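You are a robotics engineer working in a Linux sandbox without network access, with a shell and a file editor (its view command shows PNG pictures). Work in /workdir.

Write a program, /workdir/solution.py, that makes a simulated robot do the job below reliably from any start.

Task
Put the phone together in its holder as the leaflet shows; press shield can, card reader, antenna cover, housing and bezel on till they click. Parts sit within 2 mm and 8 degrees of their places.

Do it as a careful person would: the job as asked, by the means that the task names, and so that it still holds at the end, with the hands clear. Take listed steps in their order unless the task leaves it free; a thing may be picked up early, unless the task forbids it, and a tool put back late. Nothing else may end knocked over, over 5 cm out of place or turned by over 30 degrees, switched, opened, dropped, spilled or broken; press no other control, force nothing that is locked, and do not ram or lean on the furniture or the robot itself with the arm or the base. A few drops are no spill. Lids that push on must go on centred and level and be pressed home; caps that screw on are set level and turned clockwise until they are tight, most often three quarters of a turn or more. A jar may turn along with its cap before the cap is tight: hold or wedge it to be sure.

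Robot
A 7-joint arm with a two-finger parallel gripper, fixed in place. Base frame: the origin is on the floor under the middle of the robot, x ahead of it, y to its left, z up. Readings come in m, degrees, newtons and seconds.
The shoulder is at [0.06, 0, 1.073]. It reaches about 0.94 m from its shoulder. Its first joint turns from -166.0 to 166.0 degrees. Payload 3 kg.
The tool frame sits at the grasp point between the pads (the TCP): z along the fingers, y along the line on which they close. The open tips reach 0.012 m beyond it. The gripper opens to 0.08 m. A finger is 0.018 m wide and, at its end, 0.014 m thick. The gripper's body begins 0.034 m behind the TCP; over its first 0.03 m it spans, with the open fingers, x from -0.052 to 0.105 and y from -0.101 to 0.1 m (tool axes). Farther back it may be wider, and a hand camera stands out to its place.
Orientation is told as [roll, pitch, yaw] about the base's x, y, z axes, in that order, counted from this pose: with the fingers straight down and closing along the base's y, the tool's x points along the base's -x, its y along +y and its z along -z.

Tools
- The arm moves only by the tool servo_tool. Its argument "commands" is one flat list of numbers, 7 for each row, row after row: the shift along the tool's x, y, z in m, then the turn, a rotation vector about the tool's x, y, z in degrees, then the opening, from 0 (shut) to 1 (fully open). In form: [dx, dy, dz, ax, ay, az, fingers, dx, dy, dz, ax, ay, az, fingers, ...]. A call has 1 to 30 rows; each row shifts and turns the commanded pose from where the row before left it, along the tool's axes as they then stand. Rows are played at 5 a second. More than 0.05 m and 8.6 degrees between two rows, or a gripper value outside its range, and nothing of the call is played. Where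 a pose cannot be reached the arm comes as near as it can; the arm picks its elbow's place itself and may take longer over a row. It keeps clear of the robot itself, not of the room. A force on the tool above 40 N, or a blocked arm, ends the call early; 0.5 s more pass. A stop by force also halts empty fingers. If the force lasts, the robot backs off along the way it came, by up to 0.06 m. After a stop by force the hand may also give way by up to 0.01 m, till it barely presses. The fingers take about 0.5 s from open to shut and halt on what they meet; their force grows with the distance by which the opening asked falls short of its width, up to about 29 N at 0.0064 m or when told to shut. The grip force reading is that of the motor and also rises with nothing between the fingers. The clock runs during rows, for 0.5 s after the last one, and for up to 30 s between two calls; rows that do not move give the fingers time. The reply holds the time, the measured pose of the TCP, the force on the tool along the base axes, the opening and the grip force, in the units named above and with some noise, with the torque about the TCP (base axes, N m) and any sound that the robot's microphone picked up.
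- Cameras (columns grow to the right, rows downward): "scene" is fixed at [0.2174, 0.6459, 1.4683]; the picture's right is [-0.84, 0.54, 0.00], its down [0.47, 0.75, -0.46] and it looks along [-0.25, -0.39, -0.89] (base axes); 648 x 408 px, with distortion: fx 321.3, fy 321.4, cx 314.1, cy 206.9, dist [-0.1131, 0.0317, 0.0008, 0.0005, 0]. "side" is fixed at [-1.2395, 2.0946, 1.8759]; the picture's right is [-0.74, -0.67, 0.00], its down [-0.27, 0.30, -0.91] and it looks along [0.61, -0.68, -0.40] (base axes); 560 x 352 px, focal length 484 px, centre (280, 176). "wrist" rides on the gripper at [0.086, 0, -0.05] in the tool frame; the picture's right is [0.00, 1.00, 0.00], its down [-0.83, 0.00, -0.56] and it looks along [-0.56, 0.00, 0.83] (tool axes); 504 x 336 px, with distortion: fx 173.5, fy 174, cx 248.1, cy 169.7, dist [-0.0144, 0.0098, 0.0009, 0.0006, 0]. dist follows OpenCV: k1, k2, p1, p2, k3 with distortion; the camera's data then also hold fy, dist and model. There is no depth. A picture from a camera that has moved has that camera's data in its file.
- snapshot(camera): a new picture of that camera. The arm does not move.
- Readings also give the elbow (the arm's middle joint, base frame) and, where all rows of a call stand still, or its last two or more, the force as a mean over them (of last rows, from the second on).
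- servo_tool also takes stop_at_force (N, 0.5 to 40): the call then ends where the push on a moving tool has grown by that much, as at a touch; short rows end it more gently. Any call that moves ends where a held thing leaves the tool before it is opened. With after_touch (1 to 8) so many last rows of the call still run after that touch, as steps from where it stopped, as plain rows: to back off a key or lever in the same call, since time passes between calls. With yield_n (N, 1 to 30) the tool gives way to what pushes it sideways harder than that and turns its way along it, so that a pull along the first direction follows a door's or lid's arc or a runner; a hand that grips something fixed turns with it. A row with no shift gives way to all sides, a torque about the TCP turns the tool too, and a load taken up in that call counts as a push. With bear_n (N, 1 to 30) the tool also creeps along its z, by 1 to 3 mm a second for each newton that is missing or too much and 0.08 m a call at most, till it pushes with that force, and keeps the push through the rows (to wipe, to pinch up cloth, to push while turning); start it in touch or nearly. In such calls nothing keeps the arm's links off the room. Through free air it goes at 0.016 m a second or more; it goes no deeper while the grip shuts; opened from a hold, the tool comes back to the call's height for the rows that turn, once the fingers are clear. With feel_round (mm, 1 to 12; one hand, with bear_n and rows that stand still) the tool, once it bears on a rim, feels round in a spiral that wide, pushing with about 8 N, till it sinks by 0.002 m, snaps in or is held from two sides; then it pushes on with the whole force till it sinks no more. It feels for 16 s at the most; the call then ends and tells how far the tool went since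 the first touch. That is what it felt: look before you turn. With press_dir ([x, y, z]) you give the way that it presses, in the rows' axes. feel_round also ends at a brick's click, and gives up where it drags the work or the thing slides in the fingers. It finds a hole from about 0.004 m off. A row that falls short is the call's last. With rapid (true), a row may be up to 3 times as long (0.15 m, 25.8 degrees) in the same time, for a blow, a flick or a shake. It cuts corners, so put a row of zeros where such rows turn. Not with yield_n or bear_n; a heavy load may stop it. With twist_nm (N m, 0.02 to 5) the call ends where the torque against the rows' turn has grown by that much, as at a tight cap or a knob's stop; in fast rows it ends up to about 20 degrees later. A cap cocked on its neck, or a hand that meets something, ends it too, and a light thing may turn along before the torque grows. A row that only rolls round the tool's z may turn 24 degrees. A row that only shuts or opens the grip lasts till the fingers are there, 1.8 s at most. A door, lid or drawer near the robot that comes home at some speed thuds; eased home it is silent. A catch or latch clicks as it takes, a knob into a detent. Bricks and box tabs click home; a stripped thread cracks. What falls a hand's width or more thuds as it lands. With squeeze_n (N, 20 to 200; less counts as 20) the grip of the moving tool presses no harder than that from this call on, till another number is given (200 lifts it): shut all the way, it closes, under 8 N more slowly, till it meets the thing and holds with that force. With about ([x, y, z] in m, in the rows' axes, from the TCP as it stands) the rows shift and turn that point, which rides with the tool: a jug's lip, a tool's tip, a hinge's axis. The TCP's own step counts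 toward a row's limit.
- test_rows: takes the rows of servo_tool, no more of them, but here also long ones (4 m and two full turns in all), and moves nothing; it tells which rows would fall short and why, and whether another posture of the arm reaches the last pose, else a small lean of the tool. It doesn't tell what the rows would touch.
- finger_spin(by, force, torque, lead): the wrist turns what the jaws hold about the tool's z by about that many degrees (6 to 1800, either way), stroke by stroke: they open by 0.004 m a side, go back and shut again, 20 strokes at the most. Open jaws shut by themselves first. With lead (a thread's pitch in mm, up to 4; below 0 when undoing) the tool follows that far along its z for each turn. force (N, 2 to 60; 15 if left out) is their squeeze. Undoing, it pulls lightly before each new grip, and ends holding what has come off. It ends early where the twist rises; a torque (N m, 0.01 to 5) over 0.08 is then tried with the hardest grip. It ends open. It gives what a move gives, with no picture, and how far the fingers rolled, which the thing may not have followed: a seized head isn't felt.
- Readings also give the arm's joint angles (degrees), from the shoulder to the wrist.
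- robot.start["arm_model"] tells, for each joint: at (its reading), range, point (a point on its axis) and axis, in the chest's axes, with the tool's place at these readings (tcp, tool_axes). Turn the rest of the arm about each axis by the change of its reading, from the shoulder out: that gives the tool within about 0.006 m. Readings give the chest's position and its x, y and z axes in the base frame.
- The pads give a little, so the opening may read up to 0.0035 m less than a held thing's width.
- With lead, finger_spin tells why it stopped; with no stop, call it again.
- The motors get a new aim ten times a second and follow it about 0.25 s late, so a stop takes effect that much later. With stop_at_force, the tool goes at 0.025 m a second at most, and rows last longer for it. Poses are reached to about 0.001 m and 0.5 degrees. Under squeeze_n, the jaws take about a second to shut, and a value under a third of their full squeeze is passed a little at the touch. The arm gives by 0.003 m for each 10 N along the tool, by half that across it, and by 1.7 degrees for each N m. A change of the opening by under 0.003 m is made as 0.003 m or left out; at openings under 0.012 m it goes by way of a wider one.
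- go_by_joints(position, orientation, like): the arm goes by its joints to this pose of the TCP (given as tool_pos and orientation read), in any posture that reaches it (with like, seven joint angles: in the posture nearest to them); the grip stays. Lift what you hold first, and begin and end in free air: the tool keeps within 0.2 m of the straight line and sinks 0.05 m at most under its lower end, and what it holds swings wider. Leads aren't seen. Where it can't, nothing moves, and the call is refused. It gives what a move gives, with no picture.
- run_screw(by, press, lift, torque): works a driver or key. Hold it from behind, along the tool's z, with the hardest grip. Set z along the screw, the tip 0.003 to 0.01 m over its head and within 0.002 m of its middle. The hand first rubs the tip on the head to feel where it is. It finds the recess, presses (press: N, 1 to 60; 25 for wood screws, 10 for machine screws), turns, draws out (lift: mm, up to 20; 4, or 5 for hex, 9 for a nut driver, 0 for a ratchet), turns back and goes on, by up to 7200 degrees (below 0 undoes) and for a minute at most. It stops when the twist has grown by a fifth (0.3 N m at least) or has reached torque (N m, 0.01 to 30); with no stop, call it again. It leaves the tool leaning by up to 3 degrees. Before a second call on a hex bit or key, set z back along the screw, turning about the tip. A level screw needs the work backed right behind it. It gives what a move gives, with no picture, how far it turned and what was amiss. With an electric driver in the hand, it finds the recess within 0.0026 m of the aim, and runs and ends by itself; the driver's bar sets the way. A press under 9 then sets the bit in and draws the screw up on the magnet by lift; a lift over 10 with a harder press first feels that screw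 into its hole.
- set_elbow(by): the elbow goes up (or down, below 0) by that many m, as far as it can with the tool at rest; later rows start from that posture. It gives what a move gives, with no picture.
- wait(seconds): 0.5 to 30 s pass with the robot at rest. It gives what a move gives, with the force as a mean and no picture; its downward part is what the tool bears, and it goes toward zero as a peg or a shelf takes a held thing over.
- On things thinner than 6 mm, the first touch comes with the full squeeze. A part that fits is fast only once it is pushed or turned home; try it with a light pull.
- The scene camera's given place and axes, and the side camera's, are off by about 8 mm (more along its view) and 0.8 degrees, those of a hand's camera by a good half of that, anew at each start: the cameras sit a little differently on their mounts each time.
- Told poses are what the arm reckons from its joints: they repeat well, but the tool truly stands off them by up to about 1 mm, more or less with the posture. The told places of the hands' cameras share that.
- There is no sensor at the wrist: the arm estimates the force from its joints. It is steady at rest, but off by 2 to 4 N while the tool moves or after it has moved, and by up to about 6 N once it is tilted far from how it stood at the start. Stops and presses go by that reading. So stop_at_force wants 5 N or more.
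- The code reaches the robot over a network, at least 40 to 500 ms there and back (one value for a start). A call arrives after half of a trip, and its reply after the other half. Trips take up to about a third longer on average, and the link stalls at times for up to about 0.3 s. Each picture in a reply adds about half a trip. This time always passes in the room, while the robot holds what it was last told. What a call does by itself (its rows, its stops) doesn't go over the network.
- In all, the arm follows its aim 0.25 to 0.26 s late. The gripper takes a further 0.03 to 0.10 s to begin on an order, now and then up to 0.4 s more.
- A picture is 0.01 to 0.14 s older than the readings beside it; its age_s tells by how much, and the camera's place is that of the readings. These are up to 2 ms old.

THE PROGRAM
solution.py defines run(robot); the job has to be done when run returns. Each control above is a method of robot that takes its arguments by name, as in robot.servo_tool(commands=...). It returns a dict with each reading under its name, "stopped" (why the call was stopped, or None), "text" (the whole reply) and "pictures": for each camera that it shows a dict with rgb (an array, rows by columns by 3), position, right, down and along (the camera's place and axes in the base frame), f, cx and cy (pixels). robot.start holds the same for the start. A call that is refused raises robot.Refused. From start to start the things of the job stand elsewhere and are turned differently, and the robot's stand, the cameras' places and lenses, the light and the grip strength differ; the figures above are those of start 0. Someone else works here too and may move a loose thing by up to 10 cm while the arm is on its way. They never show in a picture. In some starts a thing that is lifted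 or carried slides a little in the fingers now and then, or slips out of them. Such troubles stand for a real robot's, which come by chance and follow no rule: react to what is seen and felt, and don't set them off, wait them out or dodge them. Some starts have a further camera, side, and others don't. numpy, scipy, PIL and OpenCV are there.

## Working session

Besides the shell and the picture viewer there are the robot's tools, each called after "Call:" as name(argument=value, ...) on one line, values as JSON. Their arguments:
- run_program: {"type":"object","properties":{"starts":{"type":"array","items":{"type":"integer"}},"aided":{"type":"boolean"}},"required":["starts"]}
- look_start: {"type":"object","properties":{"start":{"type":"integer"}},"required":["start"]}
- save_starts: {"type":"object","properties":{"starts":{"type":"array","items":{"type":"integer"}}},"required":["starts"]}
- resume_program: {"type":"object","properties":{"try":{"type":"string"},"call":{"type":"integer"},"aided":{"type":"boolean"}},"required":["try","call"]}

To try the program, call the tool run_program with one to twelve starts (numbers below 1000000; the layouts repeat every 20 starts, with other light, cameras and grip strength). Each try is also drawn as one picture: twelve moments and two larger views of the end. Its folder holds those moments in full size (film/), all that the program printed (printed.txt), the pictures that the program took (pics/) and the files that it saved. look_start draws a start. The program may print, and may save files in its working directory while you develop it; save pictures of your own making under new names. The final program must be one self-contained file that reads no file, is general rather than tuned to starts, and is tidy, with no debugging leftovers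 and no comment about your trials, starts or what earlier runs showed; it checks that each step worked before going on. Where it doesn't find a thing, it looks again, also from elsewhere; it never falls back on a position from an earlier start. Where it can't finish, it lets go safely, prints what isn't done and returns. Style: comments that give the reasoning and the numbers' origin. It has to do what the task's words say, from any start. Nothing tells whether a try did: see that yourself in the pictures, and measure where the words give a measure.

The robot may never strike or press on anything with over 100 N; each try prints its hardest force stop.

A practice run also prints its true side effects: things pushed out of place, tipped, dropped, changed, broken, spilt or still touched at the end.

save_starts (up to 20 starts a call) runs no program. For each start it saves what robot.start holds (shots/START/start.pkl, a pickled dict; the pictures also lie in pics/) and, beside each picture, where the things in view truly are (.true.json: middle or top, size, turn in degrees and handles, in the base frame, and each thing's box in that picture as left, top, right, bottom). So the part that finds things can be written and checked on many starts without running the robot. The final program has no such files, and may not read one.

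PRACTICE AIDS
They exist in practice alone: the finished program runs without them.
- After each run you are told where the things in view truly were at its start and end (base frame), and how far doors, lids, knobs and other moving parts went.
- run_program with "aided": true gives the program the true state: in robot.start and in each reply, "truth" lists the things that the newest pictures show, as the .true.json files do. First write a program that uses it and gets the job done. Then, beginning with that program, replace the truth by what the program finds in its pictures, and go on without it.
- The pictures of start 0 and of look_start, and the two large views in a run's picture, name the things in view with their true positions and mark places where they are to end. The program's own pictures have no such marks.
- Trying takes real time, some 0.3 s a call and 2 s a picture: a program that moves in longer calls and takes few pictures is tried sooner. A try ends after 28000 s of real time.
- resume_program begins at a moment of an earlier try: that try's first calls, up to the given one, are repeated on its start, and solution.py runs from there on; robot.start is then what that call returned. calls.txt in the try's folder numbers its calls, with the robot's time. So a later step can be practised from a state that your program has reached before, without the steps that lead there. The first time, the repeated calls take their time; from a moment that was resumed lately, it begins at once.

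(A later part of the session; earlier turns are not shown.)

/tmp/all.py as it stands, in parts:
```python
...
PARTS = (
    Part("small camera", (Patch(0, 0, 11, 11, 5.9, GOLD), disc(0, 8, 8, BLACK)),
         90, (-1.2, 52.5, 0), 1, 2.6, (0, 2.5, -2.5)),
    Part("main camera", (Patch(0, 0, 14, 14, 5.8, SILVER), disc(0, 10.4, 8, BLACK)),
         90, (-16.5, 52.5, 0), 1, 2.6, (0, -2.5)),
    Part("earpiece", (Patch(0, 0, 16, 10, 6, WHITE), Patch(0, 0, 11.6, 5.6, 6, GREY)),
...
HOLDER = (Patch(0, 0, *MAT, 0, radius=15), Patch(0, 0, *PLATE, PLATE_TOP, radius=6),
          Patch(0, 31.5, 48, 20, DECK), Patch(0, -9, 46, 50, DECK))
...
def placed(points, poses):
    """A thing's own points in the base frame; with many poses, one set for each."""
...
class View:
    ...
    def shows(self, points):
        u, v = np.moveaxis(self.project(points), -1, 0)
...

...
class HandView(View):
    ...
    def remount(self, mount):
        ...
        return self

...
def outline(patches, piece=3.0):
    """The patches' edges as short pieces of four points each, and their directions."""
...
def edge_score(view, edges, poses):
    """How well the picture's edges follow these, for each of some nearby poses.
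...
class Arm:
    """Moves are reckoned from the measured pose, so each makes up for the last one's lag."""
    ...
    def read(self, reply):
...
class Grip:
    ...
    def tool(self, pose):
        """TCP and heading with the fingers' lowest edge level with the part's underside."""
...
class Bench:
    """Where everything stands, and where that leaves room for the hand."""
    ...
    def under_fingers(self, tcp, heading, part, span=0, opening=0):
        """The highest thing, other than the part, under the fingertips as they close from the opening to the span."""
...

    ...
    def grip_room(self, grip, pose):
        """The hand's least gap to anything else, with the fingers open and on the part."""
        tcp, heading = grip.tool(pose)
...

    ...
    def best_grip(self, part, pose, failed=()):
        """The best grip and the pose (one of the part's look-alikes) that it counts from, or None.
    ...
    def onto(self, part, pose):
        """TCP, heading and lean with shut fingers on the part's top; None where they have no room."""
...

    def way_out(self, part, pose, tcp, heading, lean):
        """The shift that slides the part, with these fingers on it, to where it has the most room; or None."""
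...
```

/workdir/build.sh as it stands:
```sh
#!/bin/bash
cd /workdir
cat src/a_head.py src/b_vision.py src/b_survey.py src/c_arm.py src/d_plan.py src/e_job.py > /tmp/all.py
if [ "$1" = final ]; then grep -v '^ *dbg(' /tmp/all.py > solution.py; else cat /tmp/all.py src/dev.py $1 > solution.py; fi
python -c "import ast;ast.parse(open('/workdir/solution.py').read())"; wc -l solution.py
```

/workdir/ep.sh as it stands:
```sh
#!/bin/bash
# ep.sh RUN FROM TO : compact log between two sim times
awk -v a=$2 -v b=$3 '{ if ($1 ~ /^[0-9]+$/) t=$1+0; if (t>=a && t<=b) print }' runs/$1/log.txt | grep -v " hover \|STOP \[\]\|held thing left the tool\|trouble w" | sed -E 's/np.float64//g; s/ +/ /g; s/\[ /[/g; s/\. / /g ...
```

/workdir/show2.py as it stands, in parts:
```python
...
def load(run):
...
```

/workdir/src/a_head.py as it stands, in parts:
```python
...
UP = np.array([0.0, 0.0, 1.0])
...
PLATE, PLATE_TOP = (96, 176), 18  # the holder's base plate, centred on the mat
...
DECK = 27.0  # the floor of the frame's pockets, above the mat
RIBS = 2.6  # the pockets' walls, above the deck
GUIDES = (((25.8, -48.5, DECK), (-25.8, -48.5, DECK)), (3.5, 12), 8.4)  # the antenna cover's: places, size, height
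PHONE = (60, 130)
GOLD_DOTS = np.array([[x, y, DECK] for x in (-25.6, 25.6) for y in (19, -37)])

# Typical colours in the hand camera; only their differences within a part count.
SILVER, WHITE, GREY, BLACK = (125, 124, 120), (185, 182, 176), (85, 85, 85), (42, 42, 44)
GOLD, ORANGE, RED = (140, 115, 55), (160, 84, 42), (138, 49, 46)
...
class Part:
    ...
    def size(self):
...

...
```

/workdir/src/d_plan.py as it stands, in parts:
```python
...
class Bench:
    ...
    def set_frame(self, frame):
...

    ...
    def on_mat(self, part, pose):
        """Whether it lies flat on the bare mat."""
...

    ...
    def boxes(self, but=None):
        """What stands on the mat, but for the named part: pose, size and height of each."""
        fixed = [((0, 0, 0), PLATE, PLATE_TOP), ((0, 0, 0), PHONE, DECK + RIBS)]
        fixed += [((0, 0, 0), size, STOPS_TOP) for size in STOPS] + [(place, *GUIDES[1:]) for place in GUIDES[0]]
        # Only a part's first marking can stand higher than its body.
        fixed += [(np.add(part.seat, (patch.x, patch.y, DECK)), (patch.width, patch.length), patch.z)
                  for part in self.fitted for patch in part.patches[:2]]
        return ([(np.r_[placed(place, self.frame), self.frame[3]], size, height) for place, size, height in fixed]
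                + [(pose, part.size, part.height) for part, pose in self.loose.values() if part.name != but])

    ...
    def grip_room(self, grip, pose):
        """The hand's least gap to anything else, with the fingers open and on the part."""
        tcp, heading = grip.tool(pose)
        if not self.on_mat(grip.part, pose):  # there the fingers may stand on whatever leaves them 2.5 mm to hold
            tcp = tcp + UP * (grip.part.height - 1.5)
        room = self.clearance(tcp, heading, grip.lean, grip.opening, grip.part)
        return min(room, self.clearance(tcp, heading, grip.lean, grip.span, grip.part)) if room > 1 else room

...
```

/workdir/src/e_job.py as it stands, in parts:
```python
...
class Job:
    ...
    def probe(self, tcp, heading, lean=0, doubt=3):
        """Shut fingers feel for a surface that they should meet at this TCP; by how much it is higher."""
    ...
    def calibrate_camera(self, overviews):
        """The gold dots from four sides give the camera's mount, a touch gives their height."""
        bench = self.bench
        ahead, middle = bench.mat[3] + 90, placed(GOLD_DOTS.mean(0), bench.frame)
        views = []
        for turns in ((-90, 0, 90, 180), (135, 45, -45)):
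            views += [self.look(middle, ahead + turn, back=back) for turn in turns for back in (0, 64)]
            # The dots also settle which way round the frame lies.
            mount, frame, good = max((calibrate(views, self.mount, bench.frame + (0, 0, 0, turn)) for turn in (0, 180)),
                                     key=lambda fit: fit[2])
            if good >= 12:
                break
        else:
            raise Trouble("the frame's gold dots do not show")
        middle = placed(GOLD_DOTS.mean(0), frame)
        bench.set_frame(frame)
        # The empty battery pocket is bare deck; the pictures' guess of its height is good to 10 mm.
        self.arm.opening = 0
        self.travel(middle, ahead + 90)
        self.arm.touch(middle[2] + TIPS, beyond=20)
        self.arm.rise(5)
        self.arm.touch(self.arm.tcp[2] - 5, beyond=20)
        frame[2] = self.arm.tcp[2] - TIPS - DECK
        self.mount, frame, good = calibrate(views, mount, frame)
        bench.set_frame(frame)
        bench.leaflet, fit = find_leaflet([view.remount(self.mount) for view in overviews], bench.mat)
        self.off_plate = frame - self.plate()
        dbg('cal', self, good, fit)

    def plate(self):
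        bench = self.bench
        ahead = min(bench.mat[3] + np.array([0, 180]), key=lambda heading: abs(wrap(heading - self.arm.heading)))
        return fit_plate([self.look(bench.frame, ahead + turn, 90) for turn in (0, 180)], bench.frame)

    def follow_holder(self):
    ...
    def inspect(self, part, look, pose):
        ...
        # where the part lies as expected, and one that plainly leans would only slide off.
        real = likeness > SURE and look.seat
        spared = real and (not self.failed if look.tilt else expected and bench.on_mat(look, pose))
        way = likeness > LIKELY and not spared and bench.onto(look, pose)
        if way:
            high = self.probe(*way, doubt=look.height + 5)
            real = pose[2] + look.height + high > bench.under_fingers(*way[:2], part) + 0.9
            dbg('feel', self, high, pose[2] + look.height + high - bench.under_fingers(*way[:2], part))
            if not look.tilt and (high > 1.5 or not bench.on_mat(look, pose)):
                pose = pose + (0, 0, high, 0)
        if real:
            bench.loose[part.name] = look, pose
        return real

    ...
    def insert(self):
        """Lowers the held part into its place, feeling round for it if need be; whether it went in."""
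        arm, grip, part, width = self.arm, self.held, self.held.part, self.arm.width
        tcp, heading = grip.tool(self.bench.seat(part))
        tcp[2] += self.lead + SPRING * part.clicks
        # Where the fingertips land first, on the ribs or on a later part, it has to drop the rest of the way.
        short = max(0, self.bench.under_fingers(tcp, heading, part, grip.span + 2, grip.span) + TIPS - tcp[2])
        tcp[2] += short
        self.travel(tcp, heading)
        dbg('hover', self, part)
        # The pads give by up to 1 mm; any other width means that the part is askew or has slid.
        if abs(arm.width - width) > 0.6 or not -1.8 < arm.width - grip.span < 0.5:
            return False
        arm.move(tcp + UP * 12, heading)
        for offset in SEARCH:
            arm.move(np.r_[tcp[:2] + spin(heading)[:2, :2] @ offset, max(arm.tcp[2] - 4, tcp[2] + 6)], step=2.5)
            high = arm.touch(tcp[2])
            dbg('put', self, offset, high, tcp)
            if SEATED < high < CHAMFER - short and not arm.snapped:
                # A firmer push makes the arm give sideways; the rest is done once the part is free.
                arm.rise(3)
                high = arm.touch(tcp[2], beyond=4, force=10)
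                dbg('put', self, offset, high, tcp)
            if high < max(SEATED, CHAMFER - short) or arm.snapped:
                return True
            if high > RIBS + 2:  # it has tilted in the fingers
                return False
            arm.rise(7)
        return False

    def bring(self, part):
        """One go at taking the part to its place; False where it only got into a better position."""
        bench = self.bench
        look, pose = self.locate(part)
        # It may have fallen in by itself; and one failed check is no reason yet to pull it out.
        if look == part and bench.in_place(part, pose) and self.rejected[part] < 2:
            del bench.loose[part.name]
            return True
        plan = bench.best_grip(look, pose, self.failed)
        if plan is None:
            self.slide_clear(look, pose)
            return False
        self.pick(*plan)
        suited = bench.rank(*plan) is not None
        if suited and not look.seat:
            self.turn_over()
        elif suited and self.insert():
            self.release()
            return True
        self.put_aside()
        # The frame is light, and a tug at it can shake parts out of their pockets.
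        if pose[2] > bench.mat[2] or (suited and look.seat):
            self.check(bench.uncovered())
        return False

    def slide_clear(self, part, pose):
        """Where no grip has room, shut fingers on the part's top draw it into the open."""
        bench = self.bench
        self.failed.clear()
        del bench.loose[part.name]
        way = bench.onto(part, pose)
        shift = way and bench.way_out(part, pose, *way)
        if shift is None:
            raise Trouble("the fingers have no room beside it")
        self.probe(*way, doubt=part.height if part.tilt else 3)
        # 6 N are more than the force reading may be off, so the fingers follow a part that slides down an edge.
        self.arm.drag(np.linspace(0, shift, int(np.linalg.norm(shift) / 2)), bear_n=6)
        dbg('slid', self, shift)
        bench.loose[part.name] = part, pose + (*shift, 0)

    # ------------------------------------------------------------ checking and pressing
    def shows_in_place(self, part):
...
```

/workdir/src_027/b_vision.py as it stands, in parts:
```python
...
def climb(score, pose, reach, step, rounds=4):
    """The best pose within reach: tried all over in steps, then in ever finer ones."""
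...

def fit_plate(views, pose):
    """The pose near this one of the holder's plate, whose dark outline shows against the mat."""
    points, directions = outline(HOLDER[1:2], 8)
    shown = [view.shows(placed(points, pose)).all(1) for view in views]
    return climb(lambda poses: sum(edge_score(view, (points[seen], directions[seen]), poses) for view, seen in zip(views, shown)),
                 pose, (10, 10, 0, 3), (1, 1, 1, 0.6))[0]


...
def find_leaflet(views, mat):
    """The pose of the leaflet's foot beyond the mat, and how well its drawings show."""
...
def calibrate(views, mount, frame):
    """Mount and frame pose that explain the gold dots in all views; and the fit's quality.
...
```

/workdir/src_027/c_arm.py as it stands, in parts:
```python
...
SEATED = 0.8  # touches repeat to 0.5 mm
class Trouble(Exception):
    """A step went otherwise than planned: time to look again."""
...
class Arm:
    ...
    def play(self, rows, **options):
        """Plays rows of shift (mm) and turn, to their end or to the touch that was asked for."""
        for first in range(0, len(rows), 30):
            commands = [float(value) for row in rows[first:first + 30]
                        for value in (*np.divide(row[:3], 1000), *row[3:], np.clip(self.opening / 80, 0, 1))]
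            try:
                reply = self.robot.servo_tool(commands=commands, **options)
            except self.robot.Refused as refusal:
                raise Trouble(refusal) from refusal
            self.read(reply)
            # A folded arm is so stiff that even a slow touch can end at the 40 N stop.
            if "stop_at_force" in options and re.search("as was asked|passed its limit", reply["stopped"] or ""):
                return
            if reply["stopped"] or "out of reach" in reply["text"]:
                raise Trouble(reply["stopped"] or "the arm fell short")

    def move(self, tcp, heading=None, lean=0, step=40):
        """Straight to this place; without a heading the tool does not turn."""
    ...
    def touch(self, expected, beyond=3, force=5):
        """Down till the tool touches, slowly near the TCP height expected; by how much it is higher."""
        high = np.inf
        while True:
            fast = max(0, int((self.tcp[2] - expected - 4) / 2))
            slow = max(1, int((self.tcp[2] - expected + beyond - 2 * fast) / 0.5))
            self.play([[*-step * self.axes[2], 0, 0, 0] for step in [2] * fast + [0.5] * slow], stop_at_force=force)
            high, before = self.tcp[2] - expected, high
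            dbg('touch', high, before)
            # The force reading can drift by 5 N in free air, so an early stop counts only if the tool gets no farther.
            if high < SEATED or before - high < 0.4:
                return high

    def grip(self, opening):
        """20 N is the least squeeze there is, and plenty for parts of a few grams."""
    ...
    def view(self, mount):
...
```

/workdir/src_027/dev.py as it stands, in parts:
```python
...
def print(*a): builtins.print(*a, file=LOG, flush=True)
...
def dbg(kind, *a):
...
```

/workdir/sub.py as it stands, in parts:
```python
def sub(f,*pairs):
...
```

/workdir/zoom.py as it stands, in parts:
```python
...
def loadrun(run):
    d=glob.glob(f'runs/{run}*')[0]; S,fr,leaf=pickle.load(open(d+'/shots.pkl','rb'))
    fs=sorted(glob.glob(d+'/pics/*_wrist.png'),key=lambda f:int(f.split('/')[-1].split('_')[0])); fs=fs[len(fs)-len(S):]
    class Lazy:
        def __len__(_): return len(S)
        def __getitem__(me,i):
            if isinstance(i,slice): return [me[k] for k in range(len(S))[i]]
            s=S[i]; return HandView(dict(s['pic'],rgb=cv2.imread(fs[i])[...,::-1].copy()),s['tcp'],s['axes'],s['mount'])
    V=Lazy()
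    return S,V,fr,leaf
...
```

```bash
cd /workdir && head -c 5000 runs/032_start239/calls.txt | cut -c1-250; ls runs/032_start239
```

```text
1 4.8 s servo_tool
2 6.2 s servo_tool
3 6.4 s snapshot
4 8.0 s servo_tool
5 8.3 s snapshot
6 29.8 s servo_tool
7 30.1 s snapshot
8 31.5 s servo_tool
9 31.8 s snapshot
10 35.5 s servo_tool
11 35.7 s snapshot
12 37.1 s servo_tool
13 37.4 s snapshot
14 41.1 s servo_tool
15 41.4 s snapshot
16 42.8 s servo_tool
17 43.1 s snapshot
18 46.5 s servo_tool
19 46.8 s snapshot
20 48.2 s servo_tool
21 48.4 s snapshot
22 53.0 s servo_tool
23 57.2 s servo_tool
24 59.0 s servo_tool
25 60.3 s servo_tool
26 64.0 s servo_tool
27 66.3 s servo_tool
28 67.9 s servo_tool
29 68.3 s snapshot
30 74.4 s servo_tool
31 74.7 s snapshot
32 78.7 s servo_tool
33 78.9 s snapshot
34 80.6 s servo_tool
35 80.8 s snapshot
36 82.7 s servo_tool
37 82.9 s snapshot
38 84.6 s servo_tool
39 84.8 s snapshot
40 86.5 s servo_tool
41 86.7 s snapshot
42 88.4 s servo_tool
43 88.6 s snapshot
44 90.5 s servo_tool
45 90.7 s snapshot
46 92.5 s servo_tool
47 92.8 s snapshot
48 96.4 s servo_tool
49 96.7 s snapshot
50 102.7 s servo_tool
51 103.0 s snapshot
52 106.7 s servo_tool
53 106.9 s snapshot
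54 108.6 s servo_tool
55 108.8 s snapshot
56 110.7 s servo_tool
57 110.9 s snapshot
58 112.7 s servo_tool
59 113.0 s snapshot
60 149.8 s servo_tool
61 152.2 s servo_tool
62 152.4 s snapshot
63 155.5 s servo_tool
64 156.7 s servo_tool
65 158.2 s servo_tool
66 163.3 s servo_tool
67 164.7 s servo_tool
68 165.8 s servo_tool
69 167.0 s servo_tool
70 168.7 s servo_tool
71 170.9 s servo_tool
72 172.8 s servo_tool
73 174.9 s servo_tool
74 176.3 s servo_tool
75 177.6 s servo_tool
76 180.8 s servo_tool
77 181.0 s snapshot
78 186.9 s servo_tool
79 187.1 s snapshot
80 191.2 s servo_tool
81 191.4 s snapshot
82 193.1 s servo_tool
83 193.3 s snapshot
84 195.1 s servo_tool
85 195.4 s snapshot
86 197.0 s servo_tool
87 197.2 s snapshot
88 199.1 s servo_tool
89 199.3 s snapshot
90 201.0 s servo_tool
91 201.2 s snapshot
92 203.1 s servo_tool
93 203.3 s snapshot
94 204.9 s servo_tool
95 205.2 s snapshot
96 208.8 s servo_tool
97 209.1 s snapshot
98 214.9 s servo_tool
99 215.2 s snapshot
100 218.6 s servo_tool
101 218.9 s snapshot
102 220.5 s servo_tool
103 220.8 s snapshot
104 222.6 s servo_tool
105 222.9 s snapshot
106 224.5 s servo_tool
107 224.8 s snapshot
108 258.6 s servo_tool
109 258.9 s snapshot
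110 260.8 s servo_tool
111 262.2 s servo_tool
112 267.1 s servo_tool
113 269.3 s servo_tool
114 270.5 s servo_tool
115 271.8 s servo_tool
116 273.3 s servo_tool
117 278.0 s servo_tool
118 279.4 s servo_tool
119 280.5 s servo_tool
120 281.6 s servo_tool
121 283.4 s servo_tool
122 286.0 s servo_tool
123 287.8 s servo_tool
124 288.9 s servo_tool
125 290.2 s servo_tool
126 294.2 s servo_tool
127 295.3 s servo_tool
128 296.8 s servo_tool
129 298.4 s servo_tool
130 299.9 s servo_tool
131 300.1 s snapshot
132 301.9 s servo_tool
133 303.0 s servo_tool
134 307.6 s servo_tool
135 308.9 s servo_tool
136 310.5 s servo_tool
137 310.7 s snapshot
138 316.8 s servo_tool
139 317.0 s snapshot
140 319.1 s servo_tool
141 319.3 s snapshot
142 323.4 s servo_tool
143 324.5 s servo_tool
144 330.5 s servo_tool
145 331.9 s servo_tool
146 333.4 s servo_tool
147 333.7 s snapshot
148 335.4 s servo_tool
149 336.5 s servo_tool
150 341.2 s servo_tool
151 342.6 s servo_tool
152 344.1 s servo_tool
153 344.4 s snapshot
154 350.5 s servo_tool
155 350.9 s snapshot
156 352.9 s servo_tool
157 353.1 s snapshot
158 357.4 s servo_tool
159 358.5 s servo_tool
160 364.4 s servo_tool
161 367.9 s servo_tool
162 369.0 s servo_tool
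163 370.1 s servo_tool
164 371.7 s servo_tool
165 376.1 s servo_tool
166 377.4 s servo_tool
167 378.6 s servo_tool
168 379.7 s servo_tool
169 381.7 s servo_tool
170 383.2 s servo_tool
171 384.9 s servo_tool
172 386.1 s servo_tool
173 390.3 s servo_tool
174 391.5 s servo_tool
175 392.8 s servo_tool
176 394.7 s servo_tool
177 397.0 s servo_tool
178 397.2 s snapshot
179 403.3 s servo_tool
180 403.5 s snapshot
181 405.9 s servo_tool
182 406.2 s snapshot
183 408.3 s servo_tool
184 409.4 s servo_tool
185 411.0 s servo_tool
186 415.6 s servo_tool
187 416.9 s servo_tool
188 418.0 s servo_tool
189 419.2 s servo_tool
190 420.9 s servo_tool
191 423.1 s servo_tool
192 428.8 s servo_tool
193 429.9 s servo_tool
194 431.3 s servo_tool
195 435.2 s servo_tool
196 436.3 s servo_tool
197 437.9 s servo_tool
198 439.4 s servo_tool
199 441.0 s servo_tool
200 441.2 s snapshot
201 442.9 s servo_tool
202 444.1 s servo_tool
203 448.5 s servo_tool
204 449.9 s servo_tool
205 451.4 s servo_tool
206 451.7 s snapshot
207 457.8 s servo_tool
208 458.0 s snapshot
209 460.1 s servo_tool
210 460.4 s snapshot
211 464.4 s servo_tool
212 465.5 s servo_tool
213 471.3 s servo_tool
214 472.6 s servo_tool
215 474.1 s servo_tool
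216 474.4 s snapshot
217 476.1 s servo_tool
218 477.2 s servo_tool
219 481.7 s servo_tool
220 483.1 s servo_tool
221 484.6 s servo_tool
222 484.9 s snapshot
223 490.9 s servo_tool
224 491.1 s snapshot
225 493.3 s servo_tool
226 493.5 s snapshot
227 497.9 s servo_tool
228 499.1 s servo_tool
229 505.2 s servo_tool
230 509.1 s servo_too
calls.txt
film
film.png
log.txt
pics
printed.txt
shots.pkl
solution.py
```

```bash
cd /workdir && ./ep.sh 032_start249 660 1500 | head -90
```

```text
661 p74 feel -0.1 5.9
673 p74 pick EARPIECE like 3.01 t180 s0 l0 g4 0 [-0.2 0.4 -0.1] -0 t0 floor -0.1
679 p74 grip w 9.0 lead 2.7 
681 p74 chaos EARPIECE main
695 p76 follow [-0.1 0.1 0 ] [0.1 0.3 17.9] -0 t0
732 p90 srv ['earpiece'] low []
732 p90 try earpiece up [16 10] like -1.00 at [-6 121 -7] true [-34 48 18] t90
770 p92 inspect earpiece over [16 6] like 0.09 at [-16 111 0] true [-34 48 18] t90
770 p92 try earpiece up [16 10] like -1.00 at [-33 46 18] true [-34 48 18] t90
807 p94 inspect earpiece over [16 6] like 1.39 at [-34 45 18] true [-34 48 18] t90
846 p94 feel 6.5 9.0
855 p94 pick EARPIECE like 1.39 t90 s0 l0 g4 None [3 -0.6 -6.1] 88 t90 floor 5.6
861 p94 grip w 9.2 lead -0.2 
873 p94 aside 5.3
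880 p95 seat [0.4 0.7] -1.5 like 1.42 m1.8 [0.9 0.8 -0.1] -2 t0
887 p95 top -0.1
890 p96 seat [1.2 0.7] 0.0 like 1.67 m2.0 [0.7 0.9 -0.1] -0 t0
898 p96 top 0.0
907 p98 follow [0 0.2 0.1] [0.3 0.1 17.9] -0 t0
926 p100 inspect earpiece over [16 6] like 1.43 at [-102 -62 0] true [-98 -61 -0] t90
936 p100 feel 5.7 15.7
946 p100 pick EARPIECE like 1.43 t0 s0 l0 g4 None [4 0.3 -5.8] 89 t90 floor 0.0
951 p100 grip w 5.5 lead 1.2 
960 p100 aside 5.0
966 p101 seat [0.3 0.4] -1.5 like 1.57 m2.2 [1.2 0.7 -0.1] -2 t0
973 p101 top -0.2
976 p102 seat [0.5 0.4] 0.0 like 2.00 m2.7 [0.9 0.8 -0.1] -0 t0
982 p102 top -0.3
991 p104 follow [0.1 -0.4 0 ] [-0 0.3 17.9] -0 t0
1006 p106 inspect earpiece over [16 6] like 1.42 at [-100 -61 0] true [-97 -60 -0] t90
1015 p106 feel 5.7 15.7
1025 p106 pick EARPIECE like 1.42 t0 s0 l0 g4 None [3.1 0.1 -5.8] 90 t90 floor 0.0
1030 p106 grip w 5.5 lead 0.5 
1038 p106 aside 4.7
1045 p107 seat [0 0.1] -1.5 like 1.54 m2.2 [0.8 0.8 -0.1] -2 t0
1052 p107 top -0.3
1055 p108 seat [0.2 0.4] 0.0 like 1.99 m2.6 [0.6 1 -0.1] -0 t0
1062 p108 top -0.5
1071 p110 follow [-0.1 0.1 0 ] [0.1 0.3 17.9] -0 t0
1086 p112 inspect earpiece over [16 6] like 1.39 at [-99 -62 0] true [-96 -60 -0] t90
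1095 p112 feel 6.0 16.0
1105 p112 pick EARPIECE like 1.39 t0 s0 l0 g4 None [3.4 1.5 -6.1] 88 t90 floor 0.0
1111 p112 grip w 5.5 lead 0.8 
1119 p112 aside 5.1
1125 p113 seat [-0.3 0.3] -1.5 like 1.59 m2.2 [1 0.8 -0.1] -2 t0
1132 p113 top -0.2
1134 p114 seat [0.2 0.3] 0.0 like 1.98 m2.6 [0.7 1 -0.1] -0 t0
1141 p114 top -0.3
1150 p116 follow [0.1 -0.1 -0.1] [-0 0.3 17.9] -0 t0
1164 p118 inspect earpiece over [16 6] like 1.44 at [-99 -62 0] true [-96 -61 -0] t90
1173 p118 feel 5.7 15.7
1184 p118 pick EARPIECE like 1.44 t0 s0 l0 g4 None [3.6 0.2 -5.8] -89 t90 floor 0.0
1189 p118 grip w 5.5 lead 1.1 
1197 p118 aside 4.9
1204 p119 seat [-0.4 0.2] -1.5 like 1.62 m2.3 [0.8 0.8 -0.1] -2 t0
1210 p119 top 0.0
1213 p120 seat [-0.2 0.5] 0.0 like 2.04 m2.7 [0.5 0.9 -0.1] -0 t0
1221 p120 top -0.2
1230 p122 follow [0 0.2 0.1] [0.1 0.1 17.9] -0 t0
1244 p124 inspect earpiece over [16 6] like 1.39 at [-99 -61 0] true [-96 -59 -0] t90
1254 p124 feel 5.7 15.7
1264 p124 pick EARPIECE like 1.39 t0 s0 l0 g4 None [3.8 0.6 -5.8] -89 t90 floor 0.0
1270 p124 grip w 5.5 lead 0.0 
1278 p124 aside 5.2
1284 p125 seat [-0.1 0.1] -1.5 like 1.55 m2.2 [1 0.7 -0.1] -2 t0
1291 p125 top -0.1
1293 p126 seat [-0.3 0.1] 0.0 like 1.93 m2.6 [0.7 0.8 -0.1] -0 t0
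1301 p126 top -0.3
1309 p128 follow [-0.1 -0.4 -0.1] [-0 0.5 17.9] -0 t0
1324 p130 inspect earpiece over [16 6] like 1.43 at [-99 -61 0] true [-96 -61 -0] t90
1334 p130 feel 5.8 15.8
1344 p130 pick EARPIECE like 1.43 t0 s0 l0 g4 None [4.1 0.8 -5.9] 89 t90 floor 0.0
1349 p130 grip w 5.5 lead 0.7 
1357 p130 aside 4.5
1364 p131 seat [-0.3 0.5] -1.5 like 1.58 m2.2 [0.8 1 -0.1] -2 t0
1371 p131 top -0.2
1374 p132 seat [-0.3 0.4] 0.0 like 2.02 m2.7 [0.5 1.1 -0.1] -0 t0
1381 p132 top -0.3
1390 p134 follow [0 0.4 0.1] [0.2 0.2 17.9] -0 t0
1404 p136 inspect earpiece over [16 6] like 1.38 at [-100 -62 0] true [-96 -61 -0] t90
1414 p136 feel 5.8 15.8
1424 p136 pick EARPIECE like 1.38 t0 s0 l0 g4 None [3.4 0.5 -5.9] -89 t90 floor 0.0
1429 p136 grip w 5.5 lead 0.1 
1438 p136 aside 4.2
1445 p137 seat [0.2 0.2] -1.5 like 1.62 m2.2 [1.1 0.8 -0.1] -2 t0
1452 p137 top -0.2
1455 p138 seat [0 0.1] 0.0 like 1.97 m2.6 [0.8 0.9 -0.1] -0 t0
1462 p138 top -0.3
1470 p140 follow [0.2 -0.1 -0.1] [-0 0.1 17.9] -0 t0
1485 p142 inspect earpiece over [16 6] like 1.40 at [-100 -62 0] true [-97 -60 -0] t90
```

```bash
cd /workdir && ./ep.sh 032_start231 2050 3300 | head -90
```

```text
2050 p174 follow [0.2 0 -0 ] [-1.9 0.3 18.1] 0 t0
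2066 p175 pick POUCH BATTERY like 1.97 t90 s0 l0 g4 0 [1.9 -0.4 0.1] -0 t0 floor -0.4
2072 p175 grip w 47.0 lead 2.4 
2074 p175 chaos POUCH BATTERY main
2091 p177 follow [0.1 0 -0 ] [-2 0.2 18.1] 0 t0
2134 p191 srv ['battery'] low []
2134 p191 try battery up [48 52] like -1.00 at [77 33 0] true [79 36 0] t16
2182 p193 inspect battery up/-30 [45 52] like 0.93 at [79 37 0] true [79 36 0] t16
2213 p193 pick POUCH BATTERY like 0.93 t0 s0 l0 g4 None [-1.2 1.6 0.1] 6 t16 floor 25.0
2221 p193 grip w 0.0 lead 0.3 
battery: the fingers are empty
2232 p195 follow [-0.1 0 0.1] [-1.9 0.3 18.1] -0 t0
2275 p209 srv ['battery'] low []
2275 p209 try battery up [48 52] like -1.00 at [77 33 0] true [79 36 0] t16
2348 p211 feel 12.1 19.6
2361 p211 pick POUCH BATTERY like 1.14 t90 s-6 l0 g4 None [9.5 6.5 -12 ] 1 t30 floor 6.0
battery: a finger met something beside it
2372 p213 follow [0.2 -0.1 -0.1] [-2.2 0.2 18.1] 0 t0
2415 p227 srv ['battery'] low []
2415 p227 try battery up [48 52] like -1.00 at [69 35 0] true [69 37 0] t18
2473 p229 inspect battery up/-30 [45 52] like 0.90 at [67 40 0] true [69 37 0] t18
2516 p229 feel -7.3 23.2
2530 p229 pick POUCH BATTERY like 0.90 t0 s-22.6596 l0 g4 None [-3.5 -0.5 0.1] 3 t18 floor 25.0
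2538 p229 grip w 0.0 lead 0.6 
battery: the fingers are empty
2549 p231 follow [0 0 -0] [-2.2 0.2 18.1] 0 t0
2591 p245 srv ['battery'] low []
2591 p245 try battery up [48 52] like -1.00 at [69 36 0] true [69 38 0] t18
2643 p247 inspect battery up/-30 [45 52] like 0.92 at [68 42 0] true [69 38 0] t18
2679 p247 feel -7.7 22.8
2694 p247 pick POUCH BATTERY like 0.92 t0 s-6 l12 g4 None [-1.9 1.6 0.1] 3 t19 floor 25.0
2702 p247 grip w 0.0 lead 0.5 
battery: the fingers are empty
2714 p249 follow [-0.1 0.2 -0 ] [-1.9 0.1 18.1] 0 t0
2758 p263 srv ['battery'] low []
2758 p263 try battery up [48 52] like -1.00 at [67 37 0] true [68 39 0] t19
2815 p265 inspect battery up/-30 [45 52] like 0.90 at [69 41 0] true [68 39 0] t19
2858 p265 feel -7.8 22.7
2871 p265 pick POUCH BATTERY like 0.90 t0 s-11.3298 l0 g2 None [1.1 2 0.1] 4 t19 floor 25.0
2879 p265 grip w 0.0 lead -0.1 
battery: the fingers are empty
2890 p267 follow [-0.2 0 0.1] [-1.7 0.3 18.1] -0 t0
2934 p281 srv ['battery'] low []
2934 p281 try battery up [48 52] like -1.00 at [69 42 0] true [70 43 0] t18
2989 p283 inspect battery up/-30 [45 52] like 0.91 at [69 48 0] true [70 43 0] t18
3029 p283 feel -7.8 22.7
3043 p283 pick POUCH BATTERY like 0.91 t0 s-11.3298 l0 g4 None [1.3 5.9 0.1] 4 t20 floor 25.0
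3050 p283 grip w 0.0 lead 1.0 
battery: the fingers are empty
3061 p285 follow [0.2 -0.1 -0.1] [-2 0.2 18.1] -0 t0
3104 p299 srv ['battery'] low []
3104 p299 try battery up [48 52] like -1.00 at [66 46 0] true [66 47 0] t20
3172 p301 inspect battery up/-30 [45 52] like 0.94 at [66 48 0] true [66 47 0] t20
", line 1345, in bring
 look, pose = self.locate(part)
 ~~~~~~~~~~~^^^^^^
 File "solution.py", line 1215, in locate
 if self.inspect(part, part, pose):
 ~~~~~~~~~~~~^^^^^^^^^^^^^^^^^^
 File "solution.py", line 1196, in inspect
 high = self.probe(*way, doubt=look.height + 5)
 File "solution.py", line 1060, in probe
 self.arm.move(tcp + UP * (min(doubt, 10) + 7))
 ~~~~~~~~~~~~~^^^^^^^^^^^^^^^^^^^^^^^^^^^^^^^^^
 File "solution.py", line 664, in move
 self.play(rows + [[0] * 6])
 ~~~~~~~~~^^^^^^^^^^^^^^^^^^
 File "solution.py", line 645, in play
 reply = self.robot.servo_tool(commands=commands, **options)
 File "solution.py", line 1505, in servo_tool
 if STATE['clock'] > STATE.get('cap', 4000): raise RuntimeError('dev time cap')
 ^^^^^^^^^^^^^^^^^^^^^^^^^^^^^^^^^^
RuntimeError: dev time cap

FINAL 10 [('sc', '[-2.2 0.1 0.1] -0 t0'), ('earpiece', '[-2 0 0.1] -0 t0'), ('board', '[-2 -0.2 0.1] -0 t0')]
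```

```bash
cd /workdir && cat t24.py; cat t23.py; cat sub.py; ls runs | tr '\n' ' '
```

```text
import sys; sys.argv=['x']
exec(open('zoom.py').read().split("if __name__")[0])
for f in ('b_survey','c_arm','d_plan','e_job'): exec(open(f'src/{f}.py').read())
def dbg(*a): pass
np.set_printoptions(suppress=True,precision=1,linewidth=200)
import pickle,time
class R: start=pickle.load(open('shots/9/start.pkl','rb'))
for run,idx in (('030_start229',(55,76,99,129,236)),('030_start209',(50,67,131,167))):
    S,V,fr,leaf=loadrun(run); A=Arm(R); B=Bench(A,fr.copy()); B.leaflet=leaf; p=PARTS[2]
    for i in idx:
        q=np.r_[placed((-7,124,-7),fr),0]
        s=Survey([V[i-1]],B,q,(12,12),p.radius+2,markings=1).sightings([l for l in p.looks if l.seat],True)
        print(run,i,S[i-1]['truth']['earpiece']['tilt'])
        for like,look,pose in s[:3]:
            g=B.best_grip(look,pose)
            print('   %.2f'%like,look.tilt,look.axis,local(pose[:3],fr),round(pose[3]-fr[3]),g and (g[0].turn,g[0].shift,g[0].lean,g[0].gap,round(B.grip_room(*g),1)), B.onto(look,pose) is not None)
from t17 import *
for run in ['026_start205','026_start206','026_start209','026_start218','024_start116','026_start212','026_start219','024_start114'][int(sys.argv[1])::2]:
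    S,V,fr,leaf=loadrun(run); B=Bench(None,fr); B.leaflet=leaf; T=S[23]['truth']; L={}; t0=time.time()
    U=Survey(V[10:24],B,fr,(310,170),10)
    for _ in range(2):
        for l,p,q in U.sightings([p for p in PARTS if p.name not in B.loose]):
            if l>.5 and p.name not in B.loose and not B.taken(p,q): B.loose[p.name]=p,q; L[p.name]=l
    print(run,round(time.time()-t0),len(L),np.sort(list(L.values()))[:3].round(2).tolist(),[n for n,(p,q) in B.loose.items() if np.hypot(*(np.array(T[n]['centre'][:2])*1000-q[:2]))>2.5 or abs(wrap(T[n]['yaw']-q[3],p.period))>8],flush=True)
def sub(f,*pairs):
    f='/workdir/src/'+f; s=open(f).read()
    for a,b in pairs:
        assert s.count(a)==1,(f,a,s.count(a))
        s=s.replace(a,b)
    open(f,'w').write(s)
002_start1 003_start2 004_start2 005_start2 006_start5 007_start5 008_start5 009_start0 009_start1 009_start10 009_start2 009_start3 009_start4 009_start6 009_start7 009_start8 009_start9 010_start11 010_start12 010_start13 010_start14 010_start15 010_start16 010_start17 010_start18 010_start19 010_start5 011_start11 012_start10 013_start12 014_start15 015_start15 016_start8 017_start6 018_start6 019_start6 020_start10 020_start14 020_start3 020_start9 021_start14 022_start14 023_start100 023_start101 023_start102 023_start103 023_start104 023_start105 023_start107 023_start109 023_start111 023_start112 024_start106 024_start108 024_start109 024_start113 024_start114 024_start115 024_start116 024_start117 024_start118 024_start119 025_start14 026_start205 026_start206 026_start208 026_start209 026_start212 026_start215 026_start216 026_start217 026_start218 026_start219 027_start200 027_start201 027_start202 027_start203 027_start204 027_start207 027_start210 027_start211 028_start200 028_start201 028_start202 028_start203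 028_start204 028_start207 029_start200 029_start201 029_start202 029_start203 029_start204 029_start207 029_start210 029_start211 030_start204 030_start209 030_start210 030_start212 030_start217 030_start220 030_start221 030_start222 030_start223 030_start225 030_start229 031_start229 032_start209 032_start230 032_start231 032_start232 032_start233 032_start234 032_start235 032_start236 032_start237 032_start238 032_start239 032_start249 
```

```bash
cd /workdir && cat > t25.py <<'EOF'
import sys,glob,os; sys.argv=['x']
exec(open('zoom.py').read().split("if __name__")[0])
for f in ('b_survey',): exec(open(f'src/{f}.py').read())
np.set_printoptions(suppress=True,precision=2,linewidth=200)
res=[]
for d in sorted(glob.glob('runs/02[6-9]*')+glob.glob('runs/03*')):
    run=d[5:]
    if not os.path.exists(d+'/shots.pkl') or run.startswith('031'): continue
    try: S,V,fr,leaf=loadrun(run)
    except Exception as e: print(run,'ERR',e); continue
    import re
    l=[x for x in open(d+'/log.txt') if ' cal ' in x][0]
    m,f=[np.array(g.split(),float) for g in re.findall(r'\[([^\]]*)\]',l)[:2]]
    m=S[12]['mount']
    views=[v.remount(m) for v in V[:10]]
    t=np.r_[placed((0,-18,0),f),f[3]+180]
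    edges=outline(HOLDER[1:],8)
    a=[np.mean([edge_score(v,edges,p[None])[0] for v in views[:2]]) for p in (f,t)]
    res.append((run,round(a[0],2),round(a[1],2)))
print(sorted([(round(float(a-b),2),r,float(a),float(b)) for r,a,b in res])[:8]); print(len(res))
EOF
cat zoom.py | head -20; OMP_NUM_THREADS=1 timeout 550 python t25.py
```

```text
"""zoom.py RUN half idx[:x,y,z] ... : rectified crops in the frame's axes"""
import sys,pickle,glob
exec(open('src/a_head.py').read()+open('src/b_vision.py').read())
from sheet import sheet
def loadrun(run):
    d=glob.glob(f'runs/{run}*')[0]; S,fr,leaf=pickle.load(open(d+'/shots.pkl','rb'))
    fs=sorted(glob.glob(d+'/pics/*_wrist.png'),key=lambda f:int(f.split('/')[-1].split('_')[0])); fs=fs[len(fs)-len(S):]
    class Lazy:
        def __len__(_): return len(S)
        def __getitem__(me,i):
            if isinstance(i,slice): return [me[k] for k in range(len(S))[i]]
            s=S[i]; return HandView(dict(s['pic'],rgb=cv2.imread(fs[i])[...,::-1].copy()),s['tcp'],s['axes'],s['mount'])
    V=Lazy()
    return S,V,fr,leaf
if __name__=='__main__':
    S,V,fr,leaf=loadrun(sys.argv[1]); half=float(sys.argv[2]); ims=[];lab=[]; c=[0,0,30]
    for a in sys.argv[3:]:
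        i,_,p=a.partition(':'); v=V[int(i)-1]; lab.append(i)
        if p=='raw': ims.append(np.uint8(np.clip(v.rgb*1.2,0,255))[...,::-1]); continue
        if p: c=[float(x) for x in p.split(',')]
[(-0.31, '032_start239', 1.64, 1.95), (0.02, '028_start200', 1.61, 1.59), (0.24, '028_start201', 1.9, 1.66), (0.25, '029_start201', 1.9, 1.65), (0.25, '032_start249', 1.94, 1.69), (0.26, '026_start217', 1.82, 1.56), (0.27, '027_start201', 1.91, 1.64), (0.27, '029_start204', 2.0, 1.73)]
54
```

```bash
cd /workdir && cat > t25.py <<'EOF'
import sys,glob,os; sys.argv=['x']
exec(open('zoom.py').read().split("if __name__")[0])
for f in ('b_survey',): exec(open(f'src/{f}.py').read())
np.set_printoptions(suppress=True,precision=2,linewidth=200)
res=[]
def sc(views,patches,p):
    pts,dirs=outline(patches,8)
    tot=n=0
    for v in views:
        seen=v.shows(placed(pts,p)).all(1)
        if seen.any(): tot+=edge_score(v,(pts[seen],dirs[seen]),p[None])[0]*seen.sum(); n+=seen.sum()
    return tot/max(n,1)
for d in sorted(glob.glob('runs/02[6-9]*')+glob.glob('runs/03*')):
    run=d[5:]
    if not os.path.exists(d+'/shots.pkl') or run.startswith('031'): continue
    try: S,V,fr,leaf=loadrun(run)
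    except Exception as e: print(run,'ERR',e); continue
    import re
    l=[x for x in open(d+'/log.txt') if ' cal ' in x][0]
    m,f=[np.array(g.split(),float) for g in re.findall(r'\[([^\]]*)\]',l)[:2]]
    m=S[12]['mount']
    views=[v.remount(m) for v in V[:10]]
    t=np.r_[placed((0,-18,0),f),f[3]+180]
    r=[]
    for vs,patches in ((views[2:],HOLDER[1:]),(views[2:],HOLDER[2:]),(views[2:],HOLDER[1:2]),(views[:2],HOLDER),(views[2:],HOLDER[2:3])):
        r.append(sc(vs,patches,f)-sc(vs,patches,t))
    res.append((run,r))
R=np.array([r for _,r in res]); 
for k in range(R.shape[1]):
    o=np.argsort(R[:,k])[:5]; print(k,[(res[i][0][2:],round(float(R[i,k]),2)) for i in o],np.median(R[:,k]).round(2))
EOF
OMP_NUM_THREADS=1 timeout 550 python t25.py; grep " cal " runs/028_start200/log.txt
```

```text
0 [('2_start239', -0.33), ('2_start233', 0.23), ('9_start201', 0.23), ('9_start204', 0.24), ('6_start218', 0.24)] 0.3
1 [('2_start239', -0.22), ('6_start208', 0.05), ('9_start201', 0.07), ('2_start233', 0.07), ('8_start201', 0.07)] 0.14
2 [('2_start239', -0.43), ('0_start221', 0.33), ('9_start204', 0.35), ('2_start234', 0.35), ('2_start233', 0.36)] 0.44
3 [('2_start239', -0.66), ('8_start200', 0.25), ('2_start249', 0.56), ('6_start206', 0.58), ('6_start205', 0.61)] 0.72
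4 [('2_start239', -0.59), ('6_start208', 0.15), ('9_start201', 0.18), ('2_start233', 0.19), ('8_start201', 0.2)] 0.36
  76  30 p12 cal 19 [-2.1  2.9  3.8  1.2 -0.4  0.5] [322.  505.6 747.1 -44.9] [-0.2  0.3 17.9] -0 t0 [0.4 0.5 0.  0.1] leaf 0.96 (array([2. , 6.7]), np.float64(1.3))
```

```bash
cd /workdir && cp -r src src_032 && cat > /tmp/p.py <<'EOF'
import sys; sys.path.insert(0,'/workdir')
from sub import sub
sub('a_head.py',
('''PHONE = (60, 130)
''','''PHONE = (60, 130)
# Only the battery's pocket has room for the fingers; the frame round it counts as ribs: places and sizes.
RIBBED = (((0, 41.25, 0), (60, 47.5)), ((0, -50.25, 0), (60, 29.5)),
          ((27.25, 0, 0), (5.5, 130)), ((-27.25, 0, 0), (5.5, 130)))
'''))
sub('b_vision.py',
('''def fit_plate(views, pose):
    """The pose near this one of the holder's plate, whose dark outline shows against the mat."""
    points, directions = outline(HOLDER[1:2], 8)
    shown = [view.shows(placed(points, pose)).all(1) for view in views]
    return climb(lambda poses: sum(edge_score(view, (points[seen], directions[seen]), poses) for view, seen in zip(views, shown)),
                 pose, (10, 10, 0, 3), (1, 1, 1, 0.6))[0]
''','''def outline_score(views, patches, poses):
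    """The edge score of things too large for one picture: each view scores the pieces that it shows."""
    points, directions = outline(patches, 8)
    shown = [view.shows(placed(points, poses.mean(0))).all(1) for view in views]
    return sum(edge_score(view, (points[seen], directions[seen]), poses) for view, seen in zip(views, shown) if seen.any())
'''))
sub('c_arm.py',
('''        """Plays rows of shift (mm) and turn, to their end or to the touch that was asked for."""''',
 '''        """Plays rows of shift (mm) and turn; whether they ended at a touch that was asked for."""'''),
('''reply["stopped"] or ""):
                return
''','''reply["stopped"] or ""):
                return True
'''),
('''                raise Trouble(reply["stopped"] or "the arm fell short")
''','''                raise Trouble(reply["stopped"] or "the arm fell short")
        return False
'''),
('''            self.play([[*-step * self.axes[2], 0, 0, 0] for step in [2] * fast + [0.5] * slow], stop_at_force=force)
''','''            steps = [2] * fast + [0.5] * slow
            stopped = self.play([[*-step * self.axes[2], 0, 0, 0] for step in steps], stop_at_force=force)
'''),
('''            # The force reading can drift by 5 N in free air, so an early stop counts only if the tool gets no farther.
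            if high < SEATED or before - high < 0.4:
''','''            # The force reading can drift by 5 N in free air, so a stop elsewhere counts only if the tool gets no farther.
            if abs(high) < SEATED or before - high < 0.4 or (high < 0 and not stopped):
'''))
sub('d_plan.py',
('''        fixed = [((0, 0, 0), PLATE, PLATE_TOP), ((0, 0, 0), PHONE, DECK + RIBS)]
''','''        fixed = [((0, 0, 0), PLATE, PLATE_TOP), ((0, 0, 0), PHONE, DECK), *((*box, DECK + RIBS) for box in RIBBED)]
'''),
('''whatever leaves them 2.5 mm to hold
            tcp = tcp + UP * (grip.part.height - 1.5)''','''whatever leaves them 1.5 mm to hold
            tcp = tcp + UP * (grip.part.height - 0.5)'''))
sub('e_job.py',
('''            # The dots also settle which way round the frame lies.
''',''),
('''        self.mount, frame, good = calibrate(views, mount, frame)
        bench.set_frame(frame)
        bench.leaflet, fit = find_leaflet([view.remount(self.mount) for view in overviews], bench.mat)
''','''        self.mount, frame, good = calibrate(views, mount, frame)
        views = [view.remount(self.mount) for view in overviews + views]
        # The dots look alike from either end, but their middle lies 9 mm off that of the plate and the mat.
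        turned = np.r_[placed(2 * GOLD_DOTS.mean(0) * (1, 1, 0), frame), frame[3] + 180]
        dbg('round', self, [outline_score(views, HOLDER[:2], pose[None]) for pose in (frame, turned)])
        frame = max(frame, turned, key=lambda pose: outline_score(views, HOLDER[:2], pose[None]))
        bench.set_frame(frame)
        bench.leaflet, fit = find_leaflet(overviews, bench.mat)
'''),
('''    def plate(self):
        bench = self.bench
''','''    def plate(self):
        """The pose of the holder's plate, whose dark outline shows against the mat whatever is on the frame."""
        bench = self.bench
'''),
('''        return fit_plate([self.look(bench.frame, ahead + turn, 90) for turn in (0, 180)], bench.frame)
''','''        views = [self.look(bench.frame, ahead + turn, 90) for turn in (0, 180)]
        return climb(lambda poses: outline_score(views, HOLDER[1:2], poses), bench.frame, (10, 10, 0, 3), (1, 1, 1, 0.6))[0]
'''),
('''            if not look.tilt and (high > 1.5 or not bench.on_mat(look, pose)):
''','''            if bench.on_mat(look, pose) and look.height > look.size[1]:  # on its long side, or taller still on its end
                look = replace(look, patches=(replace(look.patches[0], z=look.height + high),))
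            elif not look.tilt and (high > 1.5 or not bench.on_mat(look, pose)):
'''),
('''        if plan is None:
            self.slide_clear(look, pose)
            return False
''','''        # After two grips in vain, a slide is the better bet.
        if (plan is None or len(self.failed) > 1) and self.slide_clear(look, pose):
            return False
        if plan is None:
            del bench.loose[part.name]
            raise Trouble("the fingers have no room beside it")
'''),
('''        """Where no grip has room, shut fingers on the part's top draw it into the open."""
        bench = self.bench
        self.failed.clear()
        del bench.loose[part.name]
''','''        """Shut fingers on the part's top draw it into the open; whether there is a way for that."""
        bench = self.bench
'''),
('''            raise Trouble("the fingers have no room beside it")
        self.probe(*way, doubt=part.height if part.tilt else 3)
''','''            return False
        self.failed.clear()
        self.probe(*way, doubt=part.height if part.tilt else 3)
'''),
('''        bench.loose[part.name] = part, pose + (*shift, 0)
''','''        bench.loose[part.name] = part, pose + (*shift, 0)
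        return True
'''))
EOF
python /tmp/p.py && ./build.sh && cat > t25.py <<'EOF'
import sys,glob,os,re; sys.argv=['x']
exec(open('zoom.py').read().split("if __name__")[0])
res=[]
for d in sorted(glob.glob('runs/02[6-9]*')+glob.glob('runs/03*')):
    run=d[5:]
    if not os.path.exists(d+'/shots.pkl') or run.startswith('031'): continue
    S,V,fr,leaf=loadrun(run)
    l=[x for x in open(d+'/log.txt') if ' cal ' in x][0]
    m,f=[np.array(g.split(),float) for g in re.findall(r'\[([^\]]*)\]',l)[:2]]
    views=[v.remount(S[12]['mount']) for v in V[:10]]
    t=np.r_[placed((0,-18,0),f),f[3]+180]
    res.append((round(float((outline_score(views,HOLDER[:2],f[None])-outline_score(views,HOLDER[:2],t[None]))[0]),2),run))
print(sorted(res)[:6],sorted(res)[len(res)//2])
EOF
OMP_NUM_THREADS=1 timeout 550 python t25.py; ./ep.sh 032_start237 0 900 | grep -A14 "chaos CHARG" | head -30
```

```text
1583 solution.py
[(-6.77, '032_start239'), (5.45, '028_start200'), (6.33, '032_start234'), (6.42, '032_start249'), (6.43, '030_start221'), (6.5, '032_start209')] (7.51, '027_start202')
565 p61 chaos CHARGING PORT main
580 p63 follow [0 0.2 0.2] [0.5 -0.5 17.6] -0 t0
614 p77 srv ['port'] low [('shield can', 0.78)]
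614 p77 try port up [12 18] like -1.00 at [9 -7 30] true [8 -7 27] t0
646 p78 inspect port up [12 18] like 1.81 at [8 -7 28] true [8 -7 27] t0
657 p78 feel -1.3 2.1
678 p78 slid [34.1 -33.8 0 ]
689 p80 follow [0 0.1 -0.1] [1.3 0.1 17.6] -0 t0
702 p82 inspect port over [18 5] like 0.86 at [63 -11 0] true [19 -6 27] t0
746 p82 feel -12.1 -0.1
782 p96 srv ['port'] low [('shield can', 0.73)]
782 p96 try port up [12 18] like -1.00 at [18 -6 30] true [19 -6 27] t0
814 p97 inspect port up [12 18] like 1.79 at [18 -7 28] true [19 -6 27] t0
832 p97 feel -1.4 2.0
855 p97 slid [34 -33.9 0 ]
```

```bash
cd /workdir && cat > t26.py <<'EOF'
import sys; sys.argv=['x']
exec(open('zoom.py').read().split("if __name__")[0])
for f in ('b_survey','c_arm','d_plan','e_job'): exec(open(f'src/{f}.py').read())
def dbg(*a): pass
np.set_printoptions(suppress=True,precision=1,linewidth=200)
import pickle,time
class R: start=pickle.load(open('shots/17/start.pkl','rb'))
S,V,fr,leaf=loadrun('032_start237'); A=Arm(R); B=Bench(A,fr.copy()); B.leaflet=leaf
for k,spots in ((3,((8,-7,0),(17,-6,0),(17,-25,0),(0,0,40),(12,31,0))),(9,((0,-9,0),(15,5,0),(10,-20,30))),(8,((0,-9,0),(10,5,0))),(7,((0,-9,90),)),(6,((0,-9,90),))):
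    p=PARTS[k]; B.fitted=list(PARTS[:k])
    for x,y,t in spots:
        q=np.r_[placed((x,y,DECK),fr),fr[3]+t]; t0=time.time()
        g=B.best_grip(p,q); way=B.onto(p,q); sh=way and B.way_out(p,q,*way)
        print(p.name,x,y,t,g and (g[0].turn,g[0].shift,g[0].lean,g[0].gap,round(B.grip_room(*g),1),round(B.under_fingers(*g[0].tool(g[1]),p,g[0].span,g[0].opening)-q[2],1)),sh,round(time.time()-t0,1))
EOF
OMP_NUM_THREADS=1 timeout 550 python t26.py
```

```text
charging port 8 -7 0 (0, 0, 0, 4, np.float64(1.9), np.float64(2.6)) [-11.6   3.1   0. ] 0.7
charging port 17 -6 0 (0, 0, 0, 4, np.float64(1.9), np.float64(2.6)) [-11.6   3.1   0. ] 0.7
charging port 17 -25 0 (90, 0, 0, 4, np.float64(1.9), np.float64(2.6)) [ 3.1 11.6  0. ] 0.5
charging port 0 0 40 (90, -3, -12, 4, np.float64(3.5), np.float64(2.6)) [-11.6   3.1   0. ] 0.4
charging port 12 31 0 (90, 0, 0, 4, np.float64(1.9), np.float64(2.6)) [ 34.  -33.9   0. ] 0.6
card reader 0 -9 0 (0, 0, 0, 2, np.float64(2.3), np.float64(0.0)) [-11.6   3.1   0. ] 2.1
card reader 15 5 0 (90, 0, 0, 4, np.float64(1.1), np.float64(2.6)) [-11.6   3.1   0. ] 2.5
card reader 10 -20 30 (90, np.float64(4.25), 0, 4, np.float64(1.1), np.float64(2.6)) [ 3.1 11.6  0. ] 4.9
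shield can 0 -9 0 (0, 0, 0, 4, np.float64(1.3), np.float64(2.6)) [ -3.1 -11.6   0. ] 2.4
shield can 10 5 0 (90, 0, 0, 4, np.float64(1.3), np.float64(2.6)) [-11.6   3.1   0. ] 2.9
main board 0 -9 90 (0, 0, 0, 4, np.float64(3.1), np.float64(2.6)) [-8.5  8.5  0. ] 0.6
antenna cover 0 -9 90 None [-8.5  8.5  0. ] 8.8
```

```bash
cd /workdir && ./build.sh final && python -m pyflakes solution.py 2>&1 | head
```

```text
1473 solution.py
python3.13: No module named pyflakes
```

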